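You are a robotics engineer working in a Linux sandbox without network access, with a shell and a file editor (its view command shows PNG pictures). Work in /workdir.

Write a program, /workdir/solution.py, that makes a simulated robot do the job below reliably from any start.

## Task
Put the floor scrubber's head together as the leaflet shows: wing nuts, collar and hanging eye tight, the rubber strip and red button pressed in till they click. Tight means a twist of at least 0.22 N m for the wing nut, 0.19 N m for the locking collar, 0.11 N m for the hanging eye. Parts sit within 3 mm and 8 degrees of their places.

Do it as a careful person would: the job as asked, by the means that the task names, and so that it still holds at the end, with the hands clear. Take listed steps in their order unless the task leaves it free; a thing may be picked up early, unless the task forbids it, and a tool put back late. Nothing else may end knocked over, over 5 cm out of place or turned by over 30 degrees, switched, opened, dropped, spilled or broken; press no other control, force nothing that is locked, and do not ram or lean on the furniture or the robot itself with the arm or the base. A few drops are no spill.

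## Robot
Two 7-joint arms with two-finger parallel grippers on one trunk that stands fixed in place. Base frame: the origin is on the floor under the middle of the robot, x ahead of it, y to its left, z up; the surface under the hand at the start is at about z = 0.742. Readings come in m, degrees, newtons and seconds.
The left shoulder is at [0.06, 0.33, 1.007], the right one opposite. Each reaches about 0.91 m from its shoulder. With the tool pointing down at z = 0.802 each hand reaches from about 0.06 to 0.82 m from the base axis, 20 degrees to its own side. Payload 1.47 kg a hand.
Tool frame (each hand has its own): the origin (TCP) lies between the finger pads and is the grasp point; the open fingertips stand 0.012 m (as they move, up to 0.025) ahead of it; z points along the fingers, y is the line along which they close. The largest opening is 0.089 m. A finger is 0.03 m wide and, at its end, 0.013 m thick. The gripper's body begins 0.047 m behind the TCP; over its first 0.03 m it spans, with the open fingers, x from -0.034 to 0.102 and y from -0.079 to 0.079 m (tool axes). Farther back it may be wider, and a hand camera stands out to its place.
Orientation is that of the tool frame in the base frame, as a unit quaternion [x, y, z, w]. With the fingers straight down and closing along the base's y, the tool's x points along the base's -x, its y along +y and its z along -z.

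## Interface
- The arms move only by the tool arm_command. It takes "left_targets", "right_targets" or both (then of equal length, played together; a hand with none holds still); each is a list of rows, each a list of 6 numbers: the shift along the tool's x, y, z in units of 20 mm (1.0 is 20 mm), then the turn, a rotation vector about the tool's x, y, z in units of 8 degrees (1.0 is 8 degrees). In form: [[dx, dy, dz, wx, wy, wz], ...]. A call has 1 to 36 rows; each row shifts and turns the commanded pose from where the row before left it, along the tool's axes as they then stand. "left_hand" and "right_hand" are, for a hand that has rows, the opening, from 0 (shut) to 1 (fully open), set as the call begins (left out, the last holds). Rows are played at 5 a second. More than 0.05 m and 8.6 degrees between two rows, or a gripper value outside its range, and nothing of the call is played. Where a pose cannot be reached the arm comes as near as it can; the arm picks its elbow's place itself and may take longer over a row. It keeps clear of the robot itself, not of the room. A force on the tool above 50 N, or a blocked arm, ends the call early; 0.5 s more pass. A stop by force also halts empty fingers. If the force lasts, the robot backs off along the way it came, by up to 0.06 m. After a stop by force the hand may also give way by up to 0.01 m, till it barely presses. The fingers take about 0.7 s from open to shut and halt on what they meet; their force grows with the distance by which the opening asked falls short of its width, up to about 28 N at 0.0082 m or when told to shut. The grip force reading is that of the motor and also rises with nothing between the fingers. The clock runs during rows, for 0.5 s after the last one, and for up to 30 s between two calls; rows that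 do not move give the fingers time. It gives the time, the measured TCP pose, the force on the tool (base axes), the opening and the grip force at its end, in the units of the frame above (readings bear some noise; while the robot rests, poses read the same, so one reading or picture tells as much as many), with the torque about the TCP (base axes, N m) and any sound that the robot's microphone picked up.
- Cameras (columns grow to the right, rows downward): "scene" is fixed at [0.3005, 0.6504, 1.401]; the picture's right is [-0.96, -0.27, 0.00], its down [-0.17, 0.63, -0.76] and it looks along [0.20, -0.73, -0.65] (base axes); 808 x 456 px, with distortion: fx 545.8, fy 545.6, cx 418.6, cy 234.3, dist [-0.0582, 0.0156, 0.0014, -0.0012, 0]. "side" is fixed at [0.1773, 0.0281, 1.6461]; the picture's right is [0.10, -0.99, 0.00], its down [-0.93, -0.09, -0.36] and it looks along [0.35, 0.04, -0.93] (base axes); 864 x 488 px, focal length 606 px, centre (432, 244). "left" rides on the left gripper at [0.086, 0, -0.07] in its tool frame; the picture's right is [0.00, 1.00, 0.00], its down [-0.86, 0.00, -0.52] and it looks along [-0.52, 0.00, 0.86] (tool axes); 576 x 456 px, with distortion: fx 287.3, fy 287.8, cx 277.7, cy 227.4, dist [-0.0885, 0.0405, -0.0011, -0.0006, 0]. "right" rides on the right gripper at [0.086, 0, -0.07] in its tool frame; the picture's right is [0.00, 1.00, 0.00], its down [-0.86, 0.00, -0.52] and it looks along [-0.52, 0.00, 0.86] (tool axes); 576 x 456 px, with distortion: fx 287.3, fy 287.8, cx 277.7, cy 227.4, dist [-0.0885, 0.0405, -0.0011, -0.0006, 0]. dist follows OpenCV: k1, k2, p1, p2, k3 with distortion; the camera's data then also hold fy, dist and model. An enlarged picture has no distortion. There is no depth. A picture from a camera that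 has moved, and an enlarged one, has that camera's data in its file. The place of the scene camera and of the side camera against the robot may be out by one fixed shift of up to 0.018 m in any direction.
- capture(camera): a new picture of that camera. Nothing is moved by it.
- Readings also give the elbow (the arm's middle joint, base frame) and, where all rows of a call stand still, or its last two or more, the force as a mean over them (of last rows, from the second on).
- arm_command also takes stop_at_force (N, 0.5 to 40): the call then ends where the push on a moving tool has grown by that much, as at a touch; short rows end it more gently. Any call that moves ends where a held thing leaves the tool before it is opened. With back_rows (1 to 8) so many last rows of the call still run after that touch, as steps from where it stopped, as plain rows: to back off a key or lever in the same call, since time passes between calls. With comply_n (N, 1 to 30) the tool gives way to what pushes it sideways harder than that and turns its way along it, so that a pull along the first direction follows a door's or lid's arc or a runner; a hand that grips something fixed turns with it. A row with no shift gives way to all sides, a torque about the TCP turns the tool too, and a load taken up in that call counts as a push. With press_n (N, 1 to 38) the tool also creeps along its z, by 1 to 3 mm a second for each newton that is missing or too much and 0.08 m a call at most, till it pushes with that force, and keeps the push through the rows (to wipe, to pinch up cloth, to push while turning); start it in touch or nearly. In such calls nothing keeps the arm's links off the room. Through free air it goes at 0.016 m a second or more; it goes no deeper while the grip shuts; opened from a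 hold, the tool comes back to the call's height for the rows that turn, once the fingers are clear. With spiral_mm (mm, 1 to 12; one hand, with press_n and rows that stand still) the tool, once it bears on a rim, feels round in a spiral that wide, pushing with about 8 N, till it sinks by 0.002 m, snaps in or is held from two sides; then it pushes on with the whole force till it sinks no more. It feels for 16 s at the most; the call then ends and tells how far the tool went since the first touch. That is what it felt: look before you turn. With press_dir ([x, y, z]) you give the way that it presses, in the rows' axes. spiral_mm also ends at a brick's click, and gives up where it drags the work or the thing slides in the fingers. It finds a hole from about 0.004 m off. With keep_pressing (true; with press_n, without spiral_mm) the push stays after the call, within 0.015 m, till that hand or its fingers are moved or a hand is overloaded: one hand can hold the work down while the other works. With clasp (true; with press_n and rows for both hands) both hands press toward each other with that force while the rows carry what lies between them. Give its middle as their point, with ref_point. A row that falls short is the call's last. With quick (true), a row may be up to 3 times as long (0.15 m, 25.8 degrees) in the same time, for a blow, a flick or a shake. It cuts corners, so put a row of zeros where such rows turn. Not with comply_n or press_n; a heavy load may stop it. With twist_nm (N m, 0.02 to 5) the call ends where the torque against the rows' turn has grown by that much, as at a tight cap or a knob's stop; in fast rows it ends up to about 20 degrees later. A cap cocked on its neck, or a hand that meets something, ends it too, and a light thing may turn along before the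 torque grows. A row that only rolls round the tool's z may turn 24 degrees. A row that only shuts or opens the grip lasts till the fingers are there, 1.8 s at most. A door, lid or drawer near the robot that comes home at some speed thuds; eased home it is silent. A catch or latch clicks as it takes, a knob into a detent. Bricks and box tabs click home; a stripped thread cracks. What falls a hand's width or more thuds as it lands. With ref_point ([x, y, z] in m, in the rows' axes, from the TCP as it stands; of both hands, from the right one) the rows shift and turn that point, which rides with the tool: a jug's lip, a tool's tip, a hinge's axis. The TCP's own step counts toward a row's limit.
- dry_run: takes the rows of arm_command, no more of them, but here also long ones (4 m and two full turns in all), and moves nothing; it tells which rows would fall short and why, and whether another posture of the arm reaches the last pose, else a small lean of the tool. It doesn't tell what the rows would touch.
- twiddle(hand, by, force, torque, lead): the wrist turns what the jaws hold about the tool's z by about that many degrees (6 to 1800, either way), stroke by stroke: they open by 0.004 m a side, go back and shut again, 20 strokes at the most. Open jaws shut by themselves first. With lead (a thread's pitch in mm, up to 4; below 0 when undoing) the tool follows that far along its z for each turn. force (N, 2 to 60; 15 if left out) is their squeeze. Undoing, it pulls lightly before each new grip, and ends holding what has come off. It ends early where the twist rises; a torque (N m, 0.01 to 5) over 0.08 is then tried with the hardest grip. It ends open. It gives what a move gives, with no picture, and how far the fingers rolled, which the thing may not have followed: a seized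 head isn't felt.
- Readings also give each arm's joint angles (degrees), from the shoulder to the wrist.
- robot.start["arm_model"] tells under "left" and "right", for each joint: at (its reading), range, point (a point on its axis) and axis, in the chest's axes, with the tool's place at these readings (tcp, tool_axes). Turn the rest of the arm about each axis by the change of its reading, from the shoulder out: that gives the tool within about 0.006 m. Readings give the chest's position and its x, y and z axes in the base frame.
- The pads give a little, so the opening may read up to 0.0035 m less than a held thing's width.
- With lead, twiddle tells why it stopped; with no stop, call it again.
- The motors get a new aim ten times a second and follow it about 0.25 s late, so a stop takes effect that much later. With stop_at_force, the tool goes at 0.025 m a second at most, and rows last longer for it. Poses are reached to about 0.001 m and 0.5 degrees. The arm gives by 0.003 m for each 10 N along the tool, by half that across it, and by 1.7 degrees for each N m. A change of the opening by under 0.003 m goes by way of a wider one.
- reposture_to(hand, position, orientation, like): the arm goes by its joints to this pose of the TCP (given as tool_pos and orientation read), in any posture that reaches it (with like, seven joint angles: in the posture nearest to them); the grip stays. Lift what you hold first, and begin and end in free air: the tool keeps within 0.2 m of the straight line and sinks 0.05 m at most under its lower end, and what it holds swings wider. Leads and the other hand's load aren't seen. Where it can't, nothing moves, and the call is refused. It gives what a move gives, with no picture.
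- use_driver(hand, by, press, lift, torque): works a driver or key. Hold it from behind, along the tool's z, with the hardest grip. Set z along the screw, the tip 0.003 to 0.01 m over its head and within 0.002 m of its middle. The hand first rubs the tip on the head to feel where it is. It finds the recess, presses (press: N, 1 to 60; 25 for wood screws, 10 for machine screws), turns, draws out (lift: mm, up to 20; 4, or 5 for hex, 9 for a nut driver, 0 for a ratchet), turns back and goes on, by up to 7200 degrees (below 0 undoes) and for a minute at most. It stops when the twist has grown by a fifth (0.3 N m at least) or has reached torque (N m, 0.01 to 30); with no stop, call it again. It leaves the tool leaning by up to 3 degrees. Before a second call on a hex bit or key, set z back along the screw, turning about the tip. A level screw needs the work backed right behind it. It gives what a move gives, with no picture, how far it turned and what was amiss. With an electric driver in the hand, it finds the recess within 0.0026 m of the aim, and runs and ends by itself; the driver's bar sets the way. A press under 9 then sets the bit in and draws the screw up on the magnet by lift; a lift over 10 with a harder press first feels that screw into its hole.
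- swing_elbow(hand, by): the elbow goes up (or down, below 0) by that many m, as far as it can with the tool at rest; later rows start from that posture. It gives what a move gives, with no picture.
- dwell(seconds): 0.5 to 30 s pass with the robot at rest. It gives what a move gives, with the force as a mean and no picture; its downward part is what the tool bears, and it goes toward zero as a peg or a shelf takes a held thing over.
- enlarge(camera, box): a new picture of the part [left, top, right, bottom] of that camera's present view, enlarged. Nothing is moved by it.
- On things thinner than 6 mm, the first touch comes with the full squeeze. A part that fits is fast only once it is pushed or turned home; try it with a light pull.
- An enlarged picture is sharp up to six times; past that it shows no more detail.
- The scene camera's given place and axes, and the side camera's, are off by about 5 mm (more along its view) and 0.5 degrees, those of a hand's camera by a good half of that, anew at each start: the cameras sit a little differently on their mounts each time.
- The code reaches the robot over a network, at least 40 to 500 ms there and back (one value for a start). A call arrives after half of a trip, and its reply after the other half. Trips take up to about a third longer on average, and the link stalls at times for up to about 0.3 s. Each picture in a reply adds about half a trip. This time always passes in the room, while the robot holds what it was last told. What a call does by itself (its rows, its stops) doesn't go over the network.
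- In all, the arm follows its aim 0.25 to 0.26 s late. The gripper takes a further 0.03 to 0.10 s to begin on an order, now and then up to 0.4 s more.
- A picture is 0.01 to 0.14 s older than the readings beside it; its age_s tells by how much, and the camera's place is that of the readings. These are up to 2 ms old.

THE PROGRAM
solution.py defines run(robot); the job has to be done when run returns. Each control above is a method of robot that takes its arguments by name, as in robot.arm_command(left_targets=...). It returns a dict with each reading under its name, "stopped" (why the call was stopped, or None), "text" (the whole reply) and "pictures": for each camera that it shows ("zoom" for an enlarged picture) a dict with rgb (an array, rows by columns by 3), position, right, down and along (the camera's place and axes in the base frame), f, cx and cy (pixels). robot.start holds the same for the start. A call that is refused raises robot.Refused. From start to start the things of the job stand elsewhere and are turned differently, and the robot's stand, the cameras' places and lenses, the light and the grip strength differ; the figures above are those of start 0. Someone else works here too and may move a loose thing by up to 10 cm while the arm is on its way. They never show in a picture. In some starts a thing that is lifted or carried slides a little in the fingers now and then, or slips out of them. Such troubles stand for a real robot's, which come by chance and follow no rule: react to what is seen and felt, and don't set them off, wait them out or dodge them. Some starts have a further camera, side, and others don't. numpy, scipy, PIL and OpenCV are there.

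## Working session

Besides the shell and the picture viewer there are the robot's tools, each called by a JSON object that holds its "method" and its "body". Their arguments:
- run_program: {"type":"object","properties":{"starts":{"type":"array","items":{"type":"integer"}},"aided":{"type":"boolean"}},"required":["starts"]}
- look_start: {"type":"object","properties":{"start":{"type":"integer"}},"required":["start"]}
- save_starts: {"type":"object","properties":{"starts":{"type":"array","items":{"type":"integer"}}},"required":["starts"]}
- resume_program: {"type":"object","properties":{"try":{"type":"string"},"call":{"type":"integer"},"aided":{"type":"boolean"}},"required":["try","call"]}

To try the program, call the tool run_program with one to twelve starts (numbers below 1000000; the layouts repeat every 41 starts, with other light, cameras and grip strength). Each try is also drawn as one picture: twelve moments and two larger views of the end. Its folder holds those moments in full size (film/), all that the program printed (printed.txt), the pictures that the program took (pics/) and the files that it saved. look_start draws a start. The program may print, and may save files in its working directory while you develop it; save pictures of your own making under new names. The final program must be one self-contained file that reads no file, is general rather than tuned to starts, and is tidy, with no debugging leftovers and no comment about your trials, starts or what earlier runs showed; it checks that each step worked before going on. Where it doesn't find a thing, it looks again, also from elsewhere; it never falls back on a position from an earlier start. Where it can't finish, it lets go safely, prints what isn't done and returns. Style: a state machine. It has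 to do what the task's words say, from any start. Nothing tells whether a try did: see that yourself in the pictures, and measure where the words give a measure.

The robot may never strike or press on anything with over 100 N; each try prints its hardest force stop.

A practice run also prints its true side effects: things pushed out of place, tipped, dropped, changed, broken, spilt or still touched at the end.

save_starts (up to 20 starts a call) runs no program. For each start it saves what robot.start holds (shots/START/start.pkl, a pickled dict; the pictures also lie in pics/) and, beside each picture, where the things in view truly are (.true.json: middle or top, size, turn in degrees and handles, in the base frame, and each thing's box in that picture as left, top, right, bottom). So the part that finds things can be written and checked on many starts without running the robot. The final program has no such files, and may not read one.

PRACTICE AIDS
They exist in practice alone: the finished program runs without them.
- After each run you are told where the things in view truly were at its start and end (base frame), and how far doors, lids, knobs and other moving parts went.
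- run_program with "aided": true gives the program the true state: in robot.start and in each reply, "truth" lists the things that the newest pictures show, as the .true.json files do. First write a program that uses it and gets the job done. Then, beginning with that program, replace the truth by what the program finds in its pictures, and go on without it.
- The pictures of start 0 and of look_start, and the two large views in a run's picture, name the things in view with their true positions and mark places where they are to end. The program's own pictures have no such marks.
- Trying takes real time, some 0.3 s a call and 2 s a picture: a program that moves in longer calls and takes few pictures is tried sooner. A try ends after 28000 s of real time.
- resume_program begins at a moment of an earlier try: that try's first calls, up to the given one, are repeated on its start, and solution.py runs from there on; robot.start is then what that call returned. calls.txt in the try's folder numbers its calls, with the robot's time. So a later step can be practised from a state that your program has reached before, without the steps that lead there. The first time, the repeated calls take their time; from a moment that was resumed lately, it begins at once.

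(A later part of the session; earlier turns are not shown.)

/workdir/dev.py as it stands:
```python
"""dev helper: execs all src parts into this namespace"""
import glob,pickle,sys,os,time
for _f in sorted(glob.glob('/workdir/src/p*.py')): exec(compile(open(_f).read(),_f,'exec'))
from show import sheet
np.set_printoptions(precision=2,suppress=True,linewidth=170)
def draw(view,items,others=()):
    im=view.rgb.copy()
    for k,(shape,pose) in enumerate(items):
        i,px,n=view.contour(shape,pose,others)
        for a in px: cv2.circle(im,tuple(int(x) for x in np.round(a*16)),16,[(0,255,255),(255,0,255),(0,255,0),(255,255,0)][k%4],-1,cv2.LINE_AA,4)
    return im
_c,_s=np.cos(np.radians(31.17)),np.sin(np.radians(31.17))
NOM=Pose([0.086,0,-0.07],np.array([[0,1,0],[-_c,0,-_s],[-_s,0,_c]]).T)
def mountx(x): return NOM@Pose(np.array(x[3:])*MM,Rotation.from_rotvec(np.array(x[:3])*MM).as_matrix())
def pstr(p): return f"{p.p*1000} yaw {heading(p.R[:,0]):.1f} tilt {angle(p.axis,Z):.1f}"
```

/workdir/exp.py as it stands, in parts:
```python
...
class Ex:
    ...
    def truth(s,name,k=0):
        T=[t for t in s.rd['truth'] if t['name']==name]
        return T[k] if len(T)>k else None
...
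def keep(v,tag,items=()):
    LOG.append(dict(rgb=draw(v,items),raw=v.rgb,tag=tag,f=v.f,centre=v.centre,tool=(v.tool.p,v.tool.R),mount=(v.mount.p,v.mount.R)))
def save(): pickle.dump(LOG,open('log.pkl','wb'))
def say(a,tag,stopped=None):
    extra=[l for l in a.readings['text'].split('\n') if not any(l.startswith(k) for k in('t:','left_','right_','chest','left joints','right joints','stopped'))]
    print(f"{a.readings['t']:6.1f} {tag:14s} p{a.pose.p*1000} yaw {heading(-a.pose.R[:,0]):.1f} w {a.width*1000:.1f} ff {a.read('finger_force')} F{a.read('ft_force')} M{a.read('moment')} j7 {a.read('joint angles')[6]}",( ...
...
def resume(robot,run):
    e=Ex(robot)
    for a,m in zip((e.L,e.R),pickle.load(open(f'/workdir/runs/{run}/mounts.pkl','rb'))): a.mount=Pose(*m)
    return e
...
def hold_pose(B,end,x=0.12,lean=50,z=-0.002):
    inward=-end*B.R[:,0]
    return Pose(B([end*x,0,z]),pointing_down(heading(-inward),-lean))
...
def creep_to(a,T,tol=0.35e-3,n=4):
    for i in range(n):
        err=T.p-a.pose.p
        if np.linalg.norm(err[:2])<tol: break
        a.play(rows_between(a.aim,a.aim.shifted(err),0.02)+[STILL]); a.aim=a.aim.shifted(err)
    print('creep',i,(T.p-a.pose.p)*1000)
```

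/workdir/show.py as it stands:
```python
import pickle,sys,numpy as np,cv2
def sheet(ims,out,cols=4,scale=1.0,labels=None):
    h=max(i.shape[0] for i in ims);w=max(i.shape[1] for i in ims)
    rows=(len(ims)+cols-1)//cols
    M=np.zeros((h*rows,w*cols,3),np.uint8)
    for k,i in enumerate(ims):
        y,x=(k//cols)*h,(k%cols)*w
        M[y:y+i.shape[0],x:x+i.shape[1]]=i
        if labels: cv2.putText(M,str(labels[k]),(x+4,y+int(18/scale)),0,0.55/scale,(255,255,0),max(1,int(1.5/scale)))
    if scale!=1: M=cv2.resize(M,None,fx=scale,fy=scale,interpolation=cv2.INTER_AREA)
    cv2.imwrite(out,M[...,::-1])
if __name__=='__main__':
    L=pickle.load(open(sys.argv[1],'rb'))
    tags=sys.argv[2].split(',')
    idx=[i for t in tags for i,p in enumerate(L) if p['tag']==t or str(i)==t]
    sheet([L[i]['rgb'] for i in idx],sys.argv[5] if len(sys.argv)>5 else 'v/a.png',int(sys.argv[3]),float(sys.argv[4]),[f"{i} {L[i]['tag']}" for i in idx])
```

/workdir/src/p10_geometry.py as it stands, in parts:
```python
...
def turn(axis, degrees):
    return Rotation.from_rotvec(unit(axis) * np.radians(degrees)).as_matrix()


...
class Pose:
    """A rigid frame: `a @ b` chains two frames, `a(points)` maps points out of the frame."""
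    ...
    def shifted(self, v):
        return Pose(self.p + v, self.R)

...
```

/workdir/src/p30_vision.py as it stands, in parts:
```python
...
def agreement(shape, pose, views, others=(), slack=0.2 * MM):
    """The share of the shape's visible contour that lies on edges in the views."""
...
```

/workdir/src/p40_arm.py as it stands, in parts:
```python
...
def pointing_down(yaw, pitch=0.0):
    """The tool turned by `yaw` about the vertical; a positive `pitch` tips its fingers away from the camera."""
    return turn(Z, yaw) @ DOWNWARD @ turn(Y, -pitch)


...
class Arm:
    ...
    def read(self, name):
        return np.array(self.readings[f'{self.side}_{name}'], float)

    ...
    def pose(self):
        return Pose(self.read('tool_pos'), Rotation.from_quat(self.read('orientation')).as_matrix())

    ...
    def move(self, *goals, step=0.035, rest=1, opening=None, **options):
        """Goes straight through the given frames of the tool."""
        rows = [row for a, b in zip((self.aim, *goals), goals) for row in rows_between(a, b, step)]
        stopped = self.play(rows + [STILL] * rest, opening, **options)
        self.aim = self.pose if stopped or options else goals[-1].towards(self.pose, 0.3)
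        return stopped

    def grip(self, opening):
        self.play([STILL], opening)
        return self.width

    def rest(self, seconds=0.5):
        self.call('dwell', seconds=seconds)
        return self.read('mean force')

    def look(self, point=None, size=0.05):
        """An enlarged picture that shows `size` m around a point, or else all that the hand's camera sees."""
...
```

View /workdir/v/a.png

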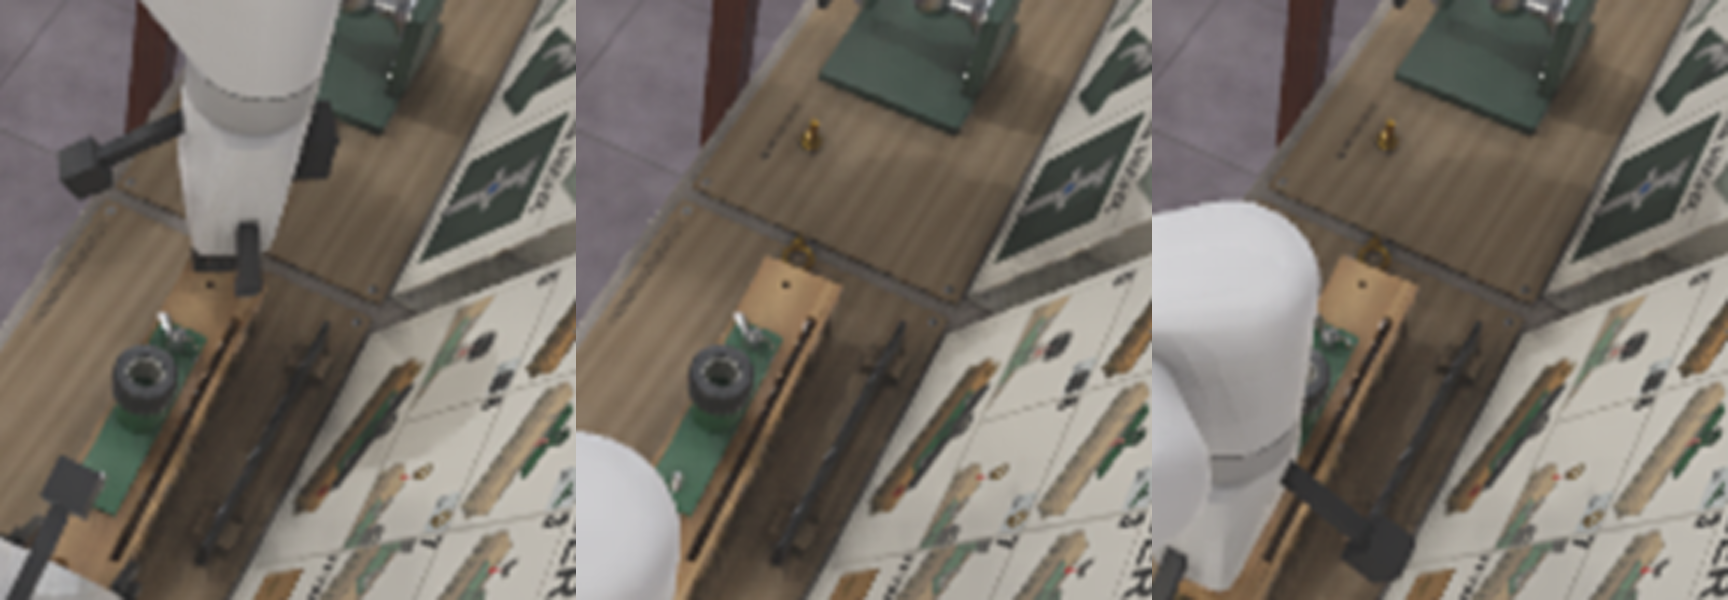

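```bash
cd /workdir; python - <<'E'
import cv2,numpy as np,glob
fs=sorted(glob.glob('/workdir/runs/018_start26/film/*'))[1:5]+sorted(glob.glob('/workdir/runs/017_start26/film/*'))[4:8]
print(fs)
ims=[cv2.imread(f) for f in fs]
h,w=ims[0].shape[:2]
ims=[cv2.resize(i[int(.3*h):int(.55*h),int(.55*w):int(.72*w)],None,fx=4,fy=4,interpolation=cv2.INTER_CUBIC) for i in ims]
cv2.imwrite('/workdir/v/a.png',np.vstack([np.hstack(ims[:4]),np.hstack(ims[4:])]))
E
diff <(cut -d' ' -f1-4 runs/017_start26/calls.txt | sed -n '1~40p') <(cut -d' ' -f1-4 runs/018_start26/calls.txt| sed -n '1~40p')
```

```text
['/workdir/runs/018_start26/film/01_551s.png', '/workdir/runs/018_start26/film/02_551s.png', '/workdir/runs/018_start26/film/03_581s.png', '/workdir/runs/018_start26/film/04_612s.png', '/workdir/runs/017_start26/film/04_545s.png', '/workdir/runs/017_start26/film/05_545s.png', '/workdir/runs/017_start26/film/06_575s.png', '/workdir/runs/017_start26/film/07_575s.png']
11,13c11,15
< 401 570.7 s enlarge
< 441 620.3 s arm_command
< 481 652.6 s arm_command
---
> 401 570.4 s enlarge
> 441 619.0 s arm_command
> 481 651.2 s arm_command
> 521 696.0 s arm_command
> 561 753.4 s enlarge
```

View /workdir/v/a.png

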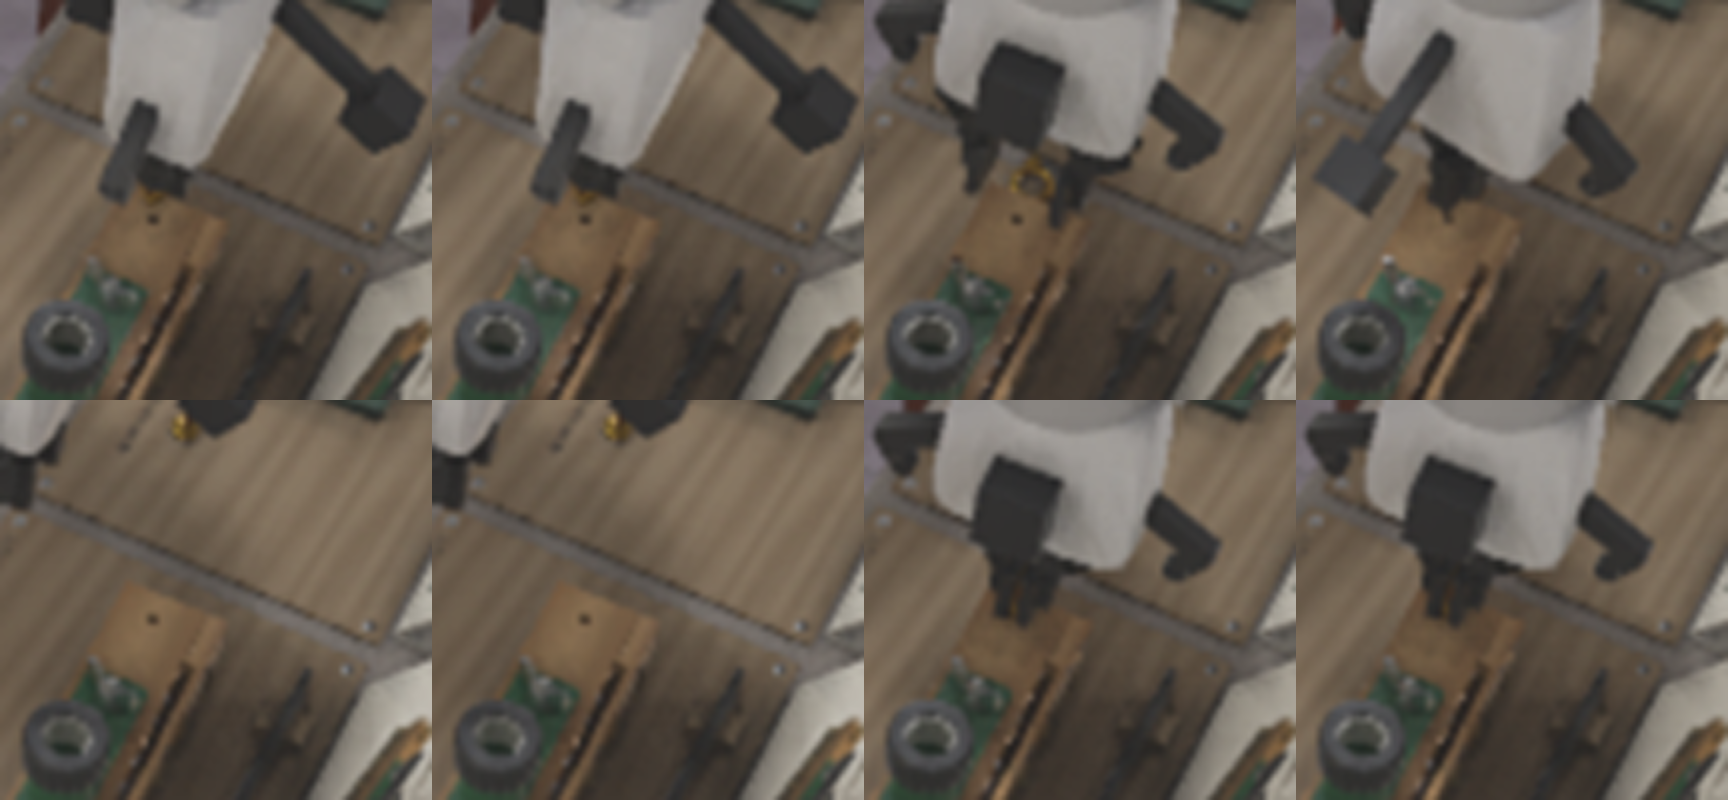

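```bash
cd /workdir
cat > solution.py <<'E'
import sys; sys.path.insert(0,'/workdir')
from exp import *
def run(robot):
    e=resume(robot,'008_start26'); L,R=e.L,e.R
    def tr(*names): print('     ',[(n,t['centre'],t['yaw'],t['tilt'],t['foot_top_z']) for n in names for t in [e.truth(n)] if t])
    B=Pose([.59815,.09036,.796],turn(Z,-85.4))
    S=Pose([.66,.14,.744],turn(Z,-90)); G=Pose([-0.036,0,0.016+0.025],DOWNWARD)
    T=S@G
    R.move(Pose([.5,-.2,.95],pointing_down(-60,-20)))
    L.move(Pose([.6,.2,.95],pointing_down(45)),T.shifted([0,0,0.06]),opening=0.02); say(L,'over'); L.rest()
    V=[L.look(S([-0.07,0,0.016]),0.1),L.look()]; S=fit(STRIP,S,V,LEVEL); print(pstr(S),agreement(STRIP,S,V))
    for v in V: keep(v,'strip',[(STRIP,S)])
    T=S@G; s=L.move(T,step=0.015); say(L,'down',s); L.grip(0); say(L,'grip'); H=L.pose.inv@S; print(H.p,H.R); H=Pose([H.p[0],0,H.p[2]],turn(Y,180-np.degrees(np.arcsin(H.R[0,2]))))
    print(H.p,H.R)
    s=L.move(L.aim.shifted([0,0,0.02]),L.aim.shifted([0,0,0.09]),step=0.01); say(L,'up',s)
    T=B@Pose([0,0.021,0.012])@H.inv
    L.move(T.shifted([0,0,0.02]),T); 
    HP=hold_pose(B,1); R.move(HP.shifted([0,-0.03,0.1]),opening=0.072); R.move(HP); R.grip(0); L.rest()
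    Q=L.pose@H
    V=[L.look(B([-0.09,0.005,0.01]),0.08),R.look(B([0.09,0.005,0.01]),0.08)]
    B=fit(BLOCK,B,V,LEVEL,others=[(STRIP,Q)]); print(pstr(B),pstr(B.inv@Q)); tr('rubber strip','scrubber block')
    for v in V: keep(v,'strip',[(STRIP,Q),(BLOCK,B)])
    for dx,dy,dyaw in [(0,0,0),(0,0,0),(0,.6,0),(0,-.6,0),(0,1.2,0),(0,-1.2,0),(.6,0,0),(-.6,0,0),(1.5,0,0),(-1.5,0,0),(0,0,.5),(0,0,0)]:
        T=B@Pose([dx*MM,0.021+dy*MM,0.003],turn(Z,dyaw))@H.inv
        L.move(T); creep_to(L,T,0.25e-3,3)
        s=L.move(L.aim.shifted([0,0,-0.008]),step=0.001,stop_at_force=3); Q=B.inv@L.pose@H
        print((dx,dy,dyaw),pstr(Q),L.read('ft_force'),'stop' if s else '', 'snap' in L.readings['text'],flush=True)
        V=[L.look(B([-0.09,0.015,0.005]),0.04),R.look(B([0.09,0.015,0.005]),0.04)]
        for v in V: keep(v,'try',[(STRIP,L.pose@H)])
        L.move(L.aim.shifted([0,0,0.009]),step=0.003)
    save()
E
```

```text
(no output)
```

{"method": "run_program", "body": {"starts": [26], "aided": true}}

```text
start 26: the program ran to its end; ended at 126 s after 110 calls; force stops 0; side effects: scrub block is still touched; picture: runs/019_start26/film.png
truly, at the start (base frame, m): scrubber block middle [0.599, 0.09, 0.78], turned -85.0 degrees; socket plate middle [0.512, 0.186, 0.766], turned -86.0 degrees; collet middle [0.482, 0.069, 0.755], turned 120.0 degrees; wing nut middle [0.601, 0.258, 0.754], turned -29.0 degrees; wing nut middle [0.617, -0.105, 0.754], turned 119.0 degrees; locking collar middle [0.537, 0.309, 0.755], turned -179.0 degrees; rubber strip middle [0.66, 0.14, 0.76], turned -90.0 degrees; colour button middle [0.627, -0.151, 0.753], turned -52.0 degrees; hanging eye middle [0.491, -0.129, 0.763], turned 24.0 degrees; rail post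 middle [0.415, -0.238, 0.827], turned -90.0 degrees; rail post middle [0.415, -0.298, 0.827], turned -90.0 degrees; short peg middle [0.325, -0.238, 0.782], turned -90.0 degrees; short peg middle [0.325, -0.295, 0.782], turned -90.0 degrees; short peg middle [0.26, -0.238, 0.782], turned -90.0 degrees; new washer middle [0.525, 0.38, 0.757], turned -90.0 degrees; short peg middle [0.26, -0.295, 0.782], turned -90.0 degrees
truly, at the end (base frame, m): scrubber block middle [0.598, 0.09, 0.78], turned -85.0 degrees; socket plate middle [0.512, 0.186, 0.766], turned -86.0 degrees; collet middle [0.482, 0.069, 0.755], turned 120.0 degrees; wing nut middle [0.601, 0.258, 0.754], turned -29.0 degrees; wing nut middle [0.617, -0.105, 0.754], turned 119.0 degrees; locking collar middle [0.537, 0.309, 0.755], turned -179.0 degrees; rubber strip middle [0.66, 0.14, 0.76], turned -90.0 degrees; colour button middle [0.627, -0.151, 0.753], turned -52.0 degrees; hanging eye middle [0.491, -0.129, 0.763], turned 24.0 degrees; floor scrubber leaflet middle [0.786, 0.055, 0.873], turned -90.0 degrees; rail post middle [0.415, -0.238, 0.827], turned -90.0 degrees; new washer middle [0.525, 0.38, 0.757], turned -90.0 degrees; rail post middle [0.415, -0.298, 0.827], turned -90.0 degrees; short peg middle [0.325, -0.238, 0.782], turned -90.0 degrees; cross handle middle [0.562, 0.515, 0.888], turned -90.0 degrees; short peg middle [0.325, -0.295, 0.782], turned -90.0 degrees
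0.3  0.1 -0.4] M[-0.04 -0.01  0.05] j7 -175.3  ['left hand out of reach, approached as far as the arm can: row 18 (row 18: joint 7 at its end (1 is at the shoulder); short by 0.003 m and 3.0 degrees)']
[660.42 140.14 744.  ] yaw -89.9 tilt 0.0 0.623834498012379
  11.0 down           p[640.6 183.6 875.7] yaw -47.2 w 19.8 ff 0.1 F[ 0.1 -0.3  0.6] M[ 0.02  0.04 -0.01] j7 -175.4  ['left hand out of reach, approached as far as the arm can: row 1 (row 1: joint 7 at its end (1 is at the shoulder); short by 0.012 m and 2.0 degrees)']
  12.0 grip           p[640.3 183.8 875.7] yaw -47.2 w 0.0 ff 19.3 F[ 1.6 -0.8  0.7] M[ 0.    0.02 -0.02] j7 -175.4  
[-0.05 -0.01  0.13] [[-0.74 -0.68  0.  ]
 [-0.68  0.74 -0.  ]
 [-0.   -0.   -1.  ]]
[-0.05  0.    0.13] [[-1.  0.  0.]
 [ 0.  1.  0.]
 [-0.  0. -1.]]
  12.8 up             p[640.3 183.9 875.7] yaw -47.2 w 0.0 ff 19.2 F[ 0.4  0.2 -0.5] M[-0.02  0.01  0.01] j7 -175.4  ['left hand out of reach, approached as far as the arm can: row 1 (row 1: joint 7 at its end (1 is at the shoulder); short by 0.01 m and 0.0 degrees)']
[598.16  90.29 796.  ] yaw -85.6 tilt 0.0 [-53.82  76.95 -51.01] yaw 38.5 tilt 0.0
      [('rubber strip', [0.66, 0.14, 0.76], -90.0, 0, [0.744, 0.776]), ('scrubber block', [0.598, 0.09, 0.78], -85.0, 0, [0.744, 0.816])]
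creep 2 [4.92 0.26 0.11]
(0, 0, 0) [-10.36  45.53  -4.76] yaw 38.4 tilt 0.1 [0.2 0.1 0.5]  False
creep 2 [-0.58 -2.34  1.21]
(0, 0, 0) [-9.11 46.6  -6.03] yaw 33.1 tilt 0.1 [-0.4 -0.3  0.2]  False
creep 2 [-0.28 -0.3   0.31]
(0, 0.6, 0) [-7.13 47.55 -4.53] yaw 33.1 tilt 0.1 [0.3 0.8 0. ]  False
creep 2 [0.12 0.21 0.71]
(0, -0.6, 0) [-7.21 45.15 -5.53] yaw 33.1 tilt 0.1 [ 0.4  0.6 -0.4]  False
creep 2 [ 0.02 -1.15 -0.09]
(0, 1.2, 0) [-8.74 47.62 -5.29] yaw 33.2 tilt 0.2 [ 0.  -0.5  0.1]  False
creep 2 [ 0.52  0.57 -0.59]
(0, -1.2, 0) [-6.83 43.76 -4.59] yaw 33.2 tilt 0.2 [1.1 0.7 0.2]  False
creep 2 [ 0.27 -0.74 -0.59]
(0.6, 0, 0) [-7.49 45.92 -5.97] yaw 32.8 tilt 0.2 [-0.8 -0.2 -0.3]  False
creep 2 [-0.33 -0.74  0.61]
(-0.6, 0, 0) [-8.08 45.56 -4.35] yaw 33.3 tilt 0.2 [-0.6 -0.4  0.3]  False
creep 2 [0.03 0.36 0.31]
(1.5, 0, 0) [-5.14 45.35 -5.53] yaw 33.3 tilt 0.3 [ 0.3 -0.3 -0.6]  False
creep 2 [ 0.71 -0.35  0.51]
(-1.5, 0, 0) [-10.44  45.72  -5.91] yaw 33.3 tilt 0.3 [-0.1  0.7  0.1]  False
creep 2 [-0.68  0.13  0.01]
(0, 0, 0.5) [-6.7  44.83 -5.71] yaw 33.3 tilt 0.3 [-0.6  0.3 -1.6]  False
creep 2 [-0.48  0.96 -0.39]
(0, 0, 0) [-8.06 45.98 -5.21] yaw 33.2 tilt 0.3 [-1.   0.6 -0.3]  False
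```

```bash
cd /workdir; cut -c1-200 runs/019_start26/printed.txt|head -60; tail -1 runs/019_start26/calls.txt;  python show.py runs/019_start26/log.pkl 2,3,4,5,8,9,12,13,16,17,20,21 4 0.75
```

```text
   7.8 over           p[640.3 182.3 877.8] yaw -47.2 w 19.8 ff 0.1 F[ 0.3  0.1 -0.4] M[-0.04 -0.01  0.05] j7 -175.3  ['left hand out of reach, approached as far as the arm can: row 18 (row 18: joint 7
[660.42 140.14 744.  ] yaw -89.9 tilt 0.0 0.623834498012379
  11.0 down           p[640.6 183.6 875.7] yaw -47.2 w 19.8 ff 0.1 F[ 0.1 -0.3  0.6] M[ 0.02  0.04 -0.01] j7 -175.4  ['left hand out of reach, approached as far as the arm can: row 1 (row 1: joint 7 a
  12.0 grip           p[640.3 183.8 875.7] yaw -47.2 w 0.0 ff 19.3 F[ 1.6 -0.8  0.7] M[ 0.    0.02 -0.02] j7 -175.4  
[-0.05 -0.01  0.13] [[-0.74 -0.68  0.  ]
 [-0.68  0.74 -0.  ]
 [-0.   -0.   -1.  ]]
[-0.05  0.    0.13] [[-1.  0.  0.]
 [ 0.  1.  0.]
 [-0.  0. -1.]]
  12.8 up             p[640.3 183.9 875.7] yaw -47.2 w 0.0 ff 19.2 F[ 0.4  0.2 -0.5] M[-0.02  0.01  0.01] j7 -175.4  ['left hand out of reach, approached as far as the arm can: row 1 (row 1: joint 7 a
[598.16  90.29 796.  ] yaw -85.6 tilt 0.0 [-53.82  76.95 -51.01] yaw 38.5 tilt 0.0
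      [('rubber strip', [0.66, 0.14, 0.76], -90.0, 0, [0.744, 0.776]), ('scrubber block', [0.598, 0.09, 0.78], -85.0, 0, [0.744, 0.816])]
creep 2 [4.92 0.26 0.11]
(0, 0, 0) [-10.36  45.53  -4.76] yaw 38.4 tilt 0.1 [0.2 0.1 0.5]  False
creep 2 [-0.58 -2.34  1.21]
(0, 0, 0) [-9.11 46.6  -6.03] yaw 33.1 tilt 0.1 [-0.4 -0.3  0.2]  False
creep 2 [-0.28 -0.3   0.31]
(0, 0.6, 0) [-7.13 47.55 -4.53] yaw 33.1 tilt 0.1 [0.3 0.8 0. ]  False
creep 2 [0.12 0.21 0.71]
(0, -0.6, 0) [-7.21 45.15 -5.53] yaw 33.1 tilt 0.1 [ 0.4  0.6 -0.4]  False
creep 2 [ 0.02 -1.15 -0.09]
(0, 1.2, 0) [-8.74 47.62 -5.29] yaw 33.2 tilt 0.2 [ 0.  -0.5  0.1]  False
creep 2 [ 0.52  0.57 -0.59]
(0, -1.2, 0) [-6.83 43.76 -4.59] yaw 33.2 tilt 0.2 [1.1 0.7 0.2]  False
creep 2 [ 0.27 -0.74 -0.59]
(0.6, 0, 0) [-7.49 45.92 -5.97] yaw 32.8 tilt 0.2 [-0.8 -0.2 -0.3]  False
creep 2 [-0.33 -0.74  0.61]
(-0.6, 0, 0) [-8.08 45.56 -4.35] yaw 33.3 tilt 0.2 [-0.6 -0.4  0.3]  False
creep 2 [0.03 0.36 0.31]
(1.5, 0, 0) [-5.14 45.35 -5.53] yaw 33.3 tilt 0.3 [ 0.3 -0.3 -0.6]  False
creep 2 [ 0.71 -0.35  0.51]
(-1.5, 0, 0) [-10.44  45.72  -5.91] yaw 33.3 tilt 0.3 [-0.1  0.7  0.1]  False
creep 2 [-0.68  0.13  0.01]
(0, 0, 0.5) [-6.7  44.83 -5.71] yaw 33.3 tilt 0.3 [-0.6  0.3 -1.6]  False
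creep 2 [-0.48  0.96 -0.39]
(0, 0, 0) [-8.06 45.98 -5.21] yaw 33.2 tilt 0.3 [-1.   0.6 -0.3]  False
110 126.3 s arm_command
```

View /workdir/v/a.png

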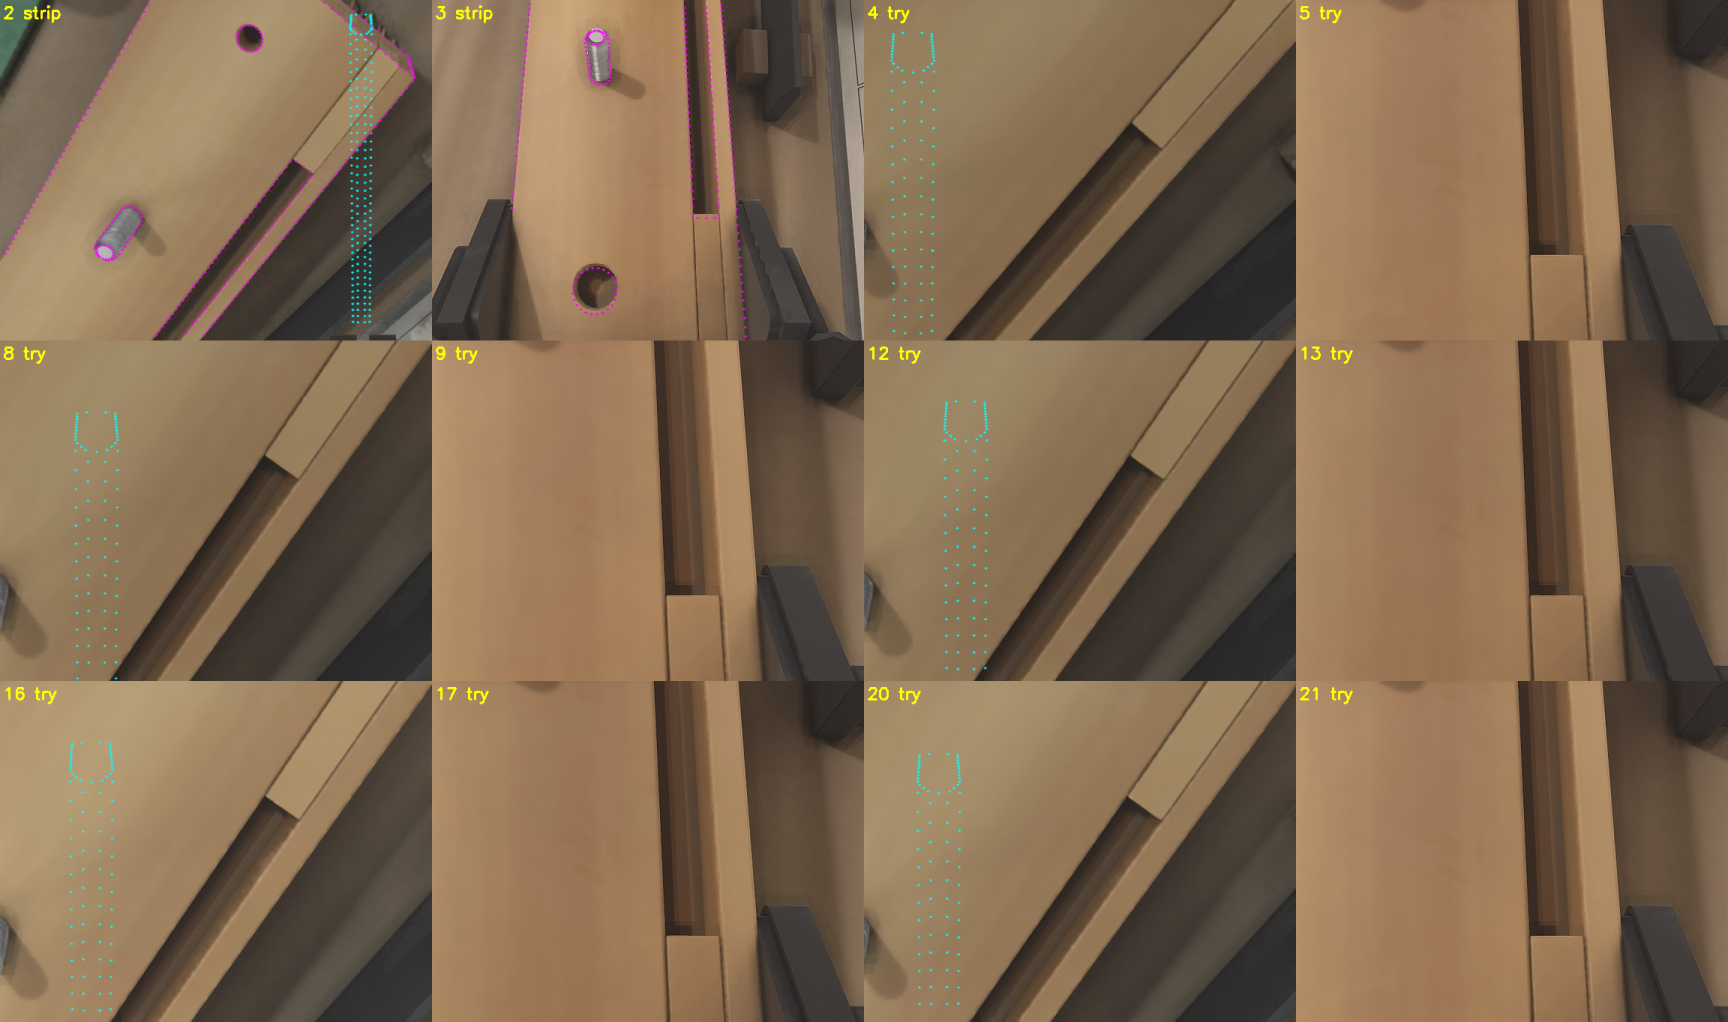

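```bash
cd /workdir; sed -i 's/L.move(Pose(\[.6,.2,.95\],pointing_down(45)),T.shifted(\[0,0,0.06\]),opening=0.02)/yaw_to(L,[.6,.2,.95],270,0); L.move(T.shifted([0,0,0.06]),opening=0.02)/' solution.py; grep -n yaw_to solution.py
```

```text
10:    yaw_to(L,[.6,.2,.95],270,0); L.move(T.shifted([0,0,0.06]),opening=0.02); say(L,'over'); L.rest()
```

{"method": "run_program", "body": {"starts": [26], "aided": true}}

```text
start 26: the program ran to its end; ended at 121 s after 105 calls; force stops 0; side effects: scrub block is still touched; picture: runs/020_start26/film.png
truly, at the start (base frame, m): scrubber block middle [0.599, 0.09, 0.78], turned -85.0 degrees; socket plate middle [0.512, 0.186, 0.766], turned -86.0 degrees; collet middle [0.482, 0.069, 0.755], turned 120.0 degrees; wing nut middle [0.601, 0.258, 0.754], turned -29.0 degrees; wing nut middle [0.617, -0.105, 0.754], turned 119.0 degrees; locking collar middle [0.537, 0.309, 0.755], turned -179.0 degrees; rubber strip middle [0.66, 0.14, 0.76], turned -90.0 degrees; colour button middle [0.627, -0.151, 0.753], turned -52.0 degrees; hanging eye middle [0.491, -0.129, 0.763], turned 24.0 degrees; rail post middle [0.415, -0.238, 0.827], turned -90.0 degrees; rail post middle [0.415, -0.298, 0.827], turned -90.0 degrees; short peg middle [0.325, -0.238, 0.782], turned -90.0 degrees; short peg middle [0.325, -0.295, 0.782], turned -90.0 degrees; short peg middle [0.26, -0.238, 0.782], turned -90.0 degrees; new washer middle [0.525, 0.38, 0.757], turned -90.0 degrees; short peg middle [0.26, -0.295, 0.782], turned -90.0 degrees
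truly, at the end (base frame, m): scrubber block middle [0.598, 0.09, 0.78], turned -86.0 degrees; socket plate middle [0.512, 0.186, 0.766], turned -86.0 degrees; collet middle [0.482, 0.069, 0.755], turned 120.0 degrees; wing nut middle [0.601, 0.258, 0.754], turned -29.0 degrees; wing nut middle [0.617, -0.105, 0.754], turned 119.0 degrees; locking collar middle [0.537, 0.309, 0.755], turned -179.0 degrees; rubber strip middle [0.66, 0.149, 0.76], turned -90.0 degrees; colour button middle [0.627, -0.151, 0.753], turned -52.0 degrees; hanging eye middle [0.491, -0.129, 0.763], turned 24.0 degrees; floor scrubber leaflet middle [0.786, 0.055, 0.873], turned -90.0 degrees; rail post middle [0.415, -0.238, 0.827], turned -90.0 degrees; new washer middle [0.525, 0.38, 0.757], turned -90.0 degrees; rail post middle [0.415, -0.298, 0.827], turned -90.0 degrees; short peg middle [0.325, -0.238, 0.782], turned -90.0 degrees; short peg middle [0.325, -0.295, 0.782], turned -90.0 degrees; brass headgear middle [0.562, 0.515, 0.863], turned -90.0 degrees
  12.8 over           p[659.3 176.2 844.5] yaw -90.2 w 20.0 ff 0.0 F[-0.6  0.  -0.2] M[ 0.01 -0.03  0.  ] j7 96.7  
[659.88 140.03 744.  ] yaw -90.2 tilt 0.0 0.616717799951347
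  16.1 down           p[661.4 175.7 785.2] yaw -90.2 w 20.0 ff 0.0 F[ 0.5 -0.3 -0.3] M[ 0.    0.   -0.04] j7 95.7  
  17.3 grip           p[661.2 175.3 785.3] yaw -90.2 w 6.1 ff 22.0 F[-0.9 -1.1 -0.1] M[0.03 0.03 0.02] j7 96.1  
[-0.04 -0.    0.04] [[-1. -0.  0.]
 [-0.  1. -0.]
 [-0. -0. -1.]]
[-0.04  0.    0.04] [[-1.  0.  0.]
 [ 0.  1.  0.]
 [-0.  0. -1.]]
  20.1 up             p[660.2 175.3 876.1] yaw -90.2 w 0.2 ff 19.2 F[ 0.4 -0.4 -0.5] M[ 0.03  0.   -0.01] j7 97.6 stopped in row 10 (left hand): the held thing left the tool; the commanded pose is now the measured one 
[597.95  90.22 796.  ] yaw -85.6 tilt 0.0 [ 0.37 21.15 11.35] yaw 0.2 tilt 0.2
      [('rubber strip', [0.66, 0.149, 0.76], -90.0, 0, [0.744, 0.776]), ('scrubber block', [0.598, 0.09, 0.78], -86.0, 0, [0.744, 0.816])]
creep 2 [ 0.06  0.31 -0.3 ]
(0, 0, 0) [ 0.14 20.86 -4.95] yaw 0.2 tilt 0.2 [ 0.  -0.1 -0.5]  False
creep 1 [0.06 0.11 0.8 ]
(0, 0, 0) [ 0.06 20.21 -5.7 ] yaw -0.3 tilt 0.1 [ 0.   0.2 -0.3]  False
creep 2 [-0.04 -0.04 -0.5 ]
(0, 0.6, 0) [-0.74 22.63 -4.55] yaw 0.2 tilt 0.2 [ 0.1 -0.7  0.1]  False
creep 2 [-0.44 -0.34 -0.1 ]
(0, -0.6, 0) [-0.46 19.92 -5.01] yaw 0.2 tilt 0.3 [-0.6  0.6  0. ]  False
creep 2 [ 0.06 -0.8   0.4 ]
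(0, 1.2, 0) [-0.67 22.09 -5.36] yaw -0.1 tilt 0.3 [-0.1 -0.4  0.8]  False
creep 2 [ 0.16  0.52 -1.1 ]
(0, -1.2, 0) [ 0.3  19.29 -5.  ] yaw -0.1 tilt 0.2 [-0.9  0.2  0.4]  False
creep 0 [-0.09  0.01  0.2 ]
(0.6, 0, 0) [ 0.95 21.25 -4.7 ] yaw -0.1 tilt 0.2 [-0.2  0.3  0.4]  False
creep 2 [ 0.21 -0.49  0.4 ]
(-0.6, 0, 0) [-1.46 21.34 -5.26] yaw 0.3 tilt 0.3 [-0.4  0.4  0.8]  False
creep 2 [-0.62 -0.19  0.1 ]
(1.5, 0, 0) [ 1.84 21.08 -5.1 ] yaw -0.1 tilt 0.2 [ 0.7 -0.4  0.6]  False
creep 0 [ 0.04 -0.2  -0.1 ]
(-1.5, 0, 0) [-1.8  20.47 -5.46] yaw -0.1 tilt 0.3 [-0.3  0.1  0.1]  False
creep 2 [-0.65 -0.22 -0.2 ]
(0, 0, 0.5) [-0.2  21.7  -5.35] yaw 0.7 tilt 0.3 [ 0.1 -0.1  0.6]  False
creep 2 [-0.14 -0.09  0.1 ]
(0, 0, 0) [ 0.03 21.59 -4.61] yaw 0.2 tilt 0.2 [0.8 0.4 0.8]  False
```

```bash
cd /workdir; cut -c1-200 runs/020_start26/printed.txt|head -60; tail -1 runs/020_start26/calls.txt;  python show.py runs/020_start26/log.pkl 2,3,4,5,8,9,12,13,16,17,20,21 4 0.75
```

```text
  12.8 over           p[659.3 176.2 844.5] yaw -90.2 w 20.0 ff 0.0 F[-0.6  0.  -0.2] M[ 0.01 -0.03  0.  ] j7 96.7  
[659.88 140.03 744.  ] yaw -90.2 tilt 0.0 0.616717799951347
  16.1 down           p[661.4 175.7 785.2] yaw -90.2 w 20.0 ff 0.0 F[ 0.5 -0.3 -0.3] M[ 0.    0.   -0.04] j7 95.7  
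  17.3 grip           p[661.2 175.3 785.3] yaw -90.2 w 6.1 ff 22.0 F[-0.9 -1.1 -0.1] M[0.03 0.03 0.02] j7 96.1  
[-0.04 -0.    0.04] [[-1. -0.  0.]
 [-0.  1. -0.]
 [-0. -0. -1.]]
[-0.04  0.    0.04] [[-1.  0.  0.]
 [ 0.  1.  0.]
 [-0.  0. -1.]]
  20.1 up             p[660.2 175.3 876.1] yaw -90.2 w 0.2 ff 19.2 F[ 0.4 -0.4 -0.5] M[ 0.03  0.   -0.01] j7 97.6 stopped in row 10 (left hand): the held thing left the tool; the commanded pose is now
[597.95  90.22 796.  ] yaw -85.6 tilt 0.0 [ 0.37 21.15 11.35] yaw 0.2 tilt 0.2
      [('rubber strip', [0.66, 0.149, 0.76], -90.0, 0, [0.744, 0.776]), ('scrubber block', [0.598, 0.09, 0.78], -86.0, 0, [0.744, 0.816])]
creep 2 [ 0.06  0.31 -0.3 ]
(0, 0, 0) [ 0.14 20.86 -4.95] yaw 0.2 tilt 0.2 [ 0.  -0.1 -0.5]  False
creep 1 [0.06 0.11 0.8 ]
(0, 0, 0) [ 0.06 20.21 -5.7 ] yaw -0.3 tilt 0.1 [ 0.   0.2 -0.3]  False
creep 2 [-0.04 -0.04 -0.5 ]
(0, 0.6, 0) [-0.74 22.63 -4.55] yaw 0.2 tilt 0.2 [ 0.1 -0.7  0.1]  False
creep 2 [-0.44 -0.34 -0.1 ]
(0, -0.6, 0) [-0.46 19.92 -5.01] yaw 0.2 tilt 0.3 [-0.6  0.6  0. ]  False
creep 2 [ 0.06 -0.8   0.4 ]
(0, 1.2, 0) [-0.67 22.09 -5.36] yaw -0.1 tilt 0.3 [-0.1 -0.4  0.8]  False
creep 2 [ 0.16  0.52 -1.1 ]
(0, -1.2, 0) [ 0.3  19.29 -5.  ] yaw -0.1 tilt 0.2 [-0.9  0.2  0.4]  False
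creep 0 [-0.09  0.01  0.2 ]
(0.6, 0, 0) [ 0.95 21.25 -4.7 ] yaw -0.1 tilt 0.2 [-0.2  0.3  0.4]  False
creep 2 [ 0.21 -0.49  0.4 ]
(-0.6, 0, 0) [-1.46 21.34 -5.26] yaw 0.3 tilt 0.3 [-0.4  0.4  0.8]  False
creep 2 [-0.62 -0.19  0.1 ]
(1.5, 0, 0) [ 1.84 21.08 -5.1 ] yaw -0.1 tilt 0.2 [ 0.7 -0.4  0.6]  False
creep 0 [ 0.04 -0.2  -0.1 ]
(-1.5, 0, 0) [-1.8  20.47 -5.46] yaw -0.1 tilt 0.3 [-0.3  0.1  0.1]  False
creep 2 [-0.65 -0.22 -0.2 ]
(0, 0, 0.5) [-0.2  21.7  -5.35] yaw 0.7 tilt 0.3 [ 0.1 -0.1  0.6]  False
creep 2 [-0.14 -0.09  0.1 ]
(0, 0, 0) [ 0.03 21.59 -4.61] yaw 0.2 tilt 0.2 [0.8 0.4 0.8]  False
105 120.6 s arm_command
```

View /workdir/v/a.png

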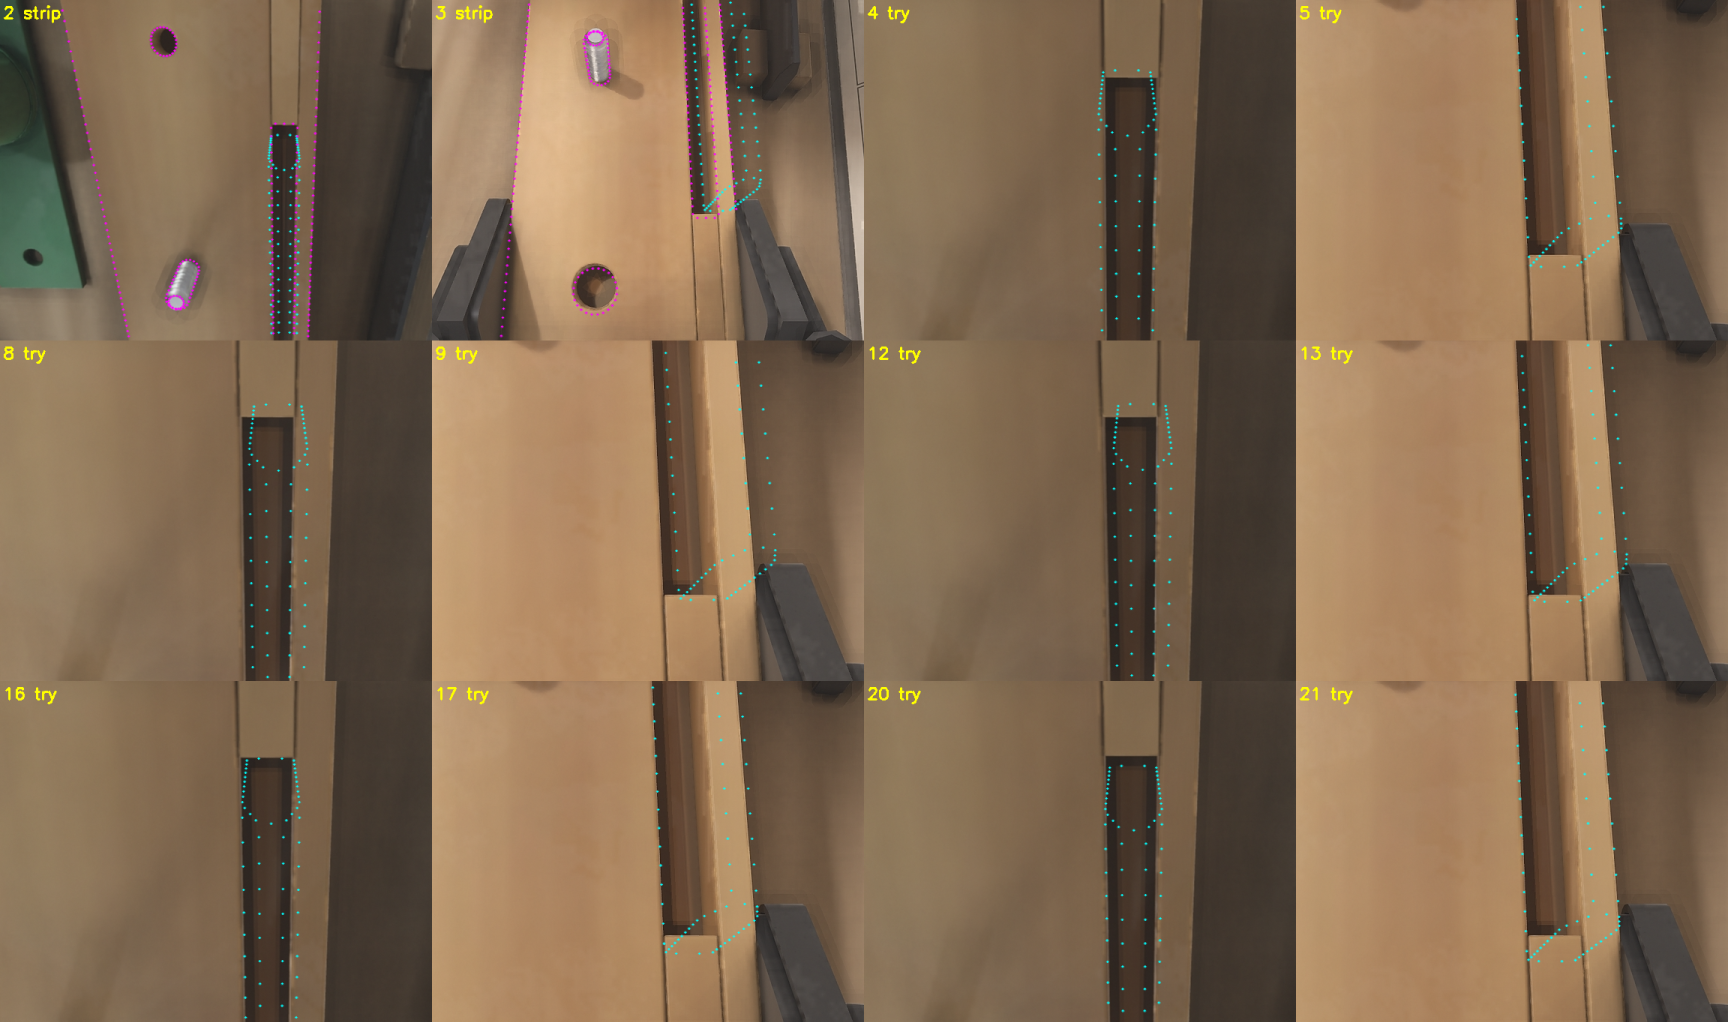

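```bash
cd /workdir; python - <<'E'
s=open('solution.py').read()
a=s.index("    V=[L.look(S([-0.07"); b=s.index("    T=B@Pose([0,0.021,0.012])")
body=s[a:b]
new="    for attempt in range(3):\n"+''.join('    '+l+'\n' for l in body.splitlines())+"        if L.width>0.004: break\n        L.move((S@G).shifted([0,0,0.06]),opening=0.02); L.rest(); L.look(); t=e.truth('rubber strip'); S=Pose([*t['centre'][:2],.744],S.R); print(t)\n"
s=s[:a]+new+s[b:]
s=s.replace("L.move(L.aim.shifted([0,0,0.009]),step=0.003)","L.move(L.aim.shifted([0,0,0.009]),step=0.003)\n        if L.width<0.004: break")
open('solution.py','w').write(s)
E
cat solution.py | sed -n 8,24p
```

```text
    T=S@G
    R.move(Pose([.5,-.2,.95],pointing_down(-60,-20)))
    yaw_to(L,[.6,.2,.95],270,0); L.move(T.shifted([0,0,0.06]),opening=0.02); say(L,'over'); L.rest()
    for attempt in range(3):
        V=[L.look(S([-0.07,0,0.016]),0.1),L.look()]; S=fit(STRIP,S,V,LEVEL); print(pstr(S),agreement(STRIP,S,V))
        for v in V: keep(v,'strip',[(STRIP,S)])
        T=S@G; s=L.move(T,step=0.015); say(L,'down',s); L.grip(0); say(L,'grip'); H=L.pose.inv@S; print(H.p,H.R); H=Pose([H.p[0],0,H.p[2]],turn(Y,180-np.degrees(np.arcsin(H.R[0,2]))))
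        print(H.p,H.R)
        s=L.move(L.aim.shifted([0,0,0.02]),L.aim.shifted([0,0,0.09]),step=0.01); say(L,'up',s)
        if L.width>0.004: break
        L.move((S@G).shifted([0,0,0.06]),opening=0.02); L.rest(); L.look(); t=e.truth('rubber strip'); S=Pose([*t['centre'][:2],.744],S.R); print(t)
    T=B@Pose([0,0.021,0.012])@H.inv
    L.move(T.shifted([0,0,0.02]),T); 
    HP=hold_pose(B,1); R.move(HP.shifted([0,-0.03,0.1]),opening=0.072); R.move(HP); R.grip(0); L.rest()
    Q=L.pose@H
    V=[L.look(B([-0.09,0.005,0.01]),0.08),R.look(B([0.09,0.005,0.01]),0.08)]
    B=fit(BLOCK,B,V,LEVEL,others=[(STRIP,Q)]); print(pstr(B),pstr(B.inv@Q)); tr('rubber strip','scrubber block')
```

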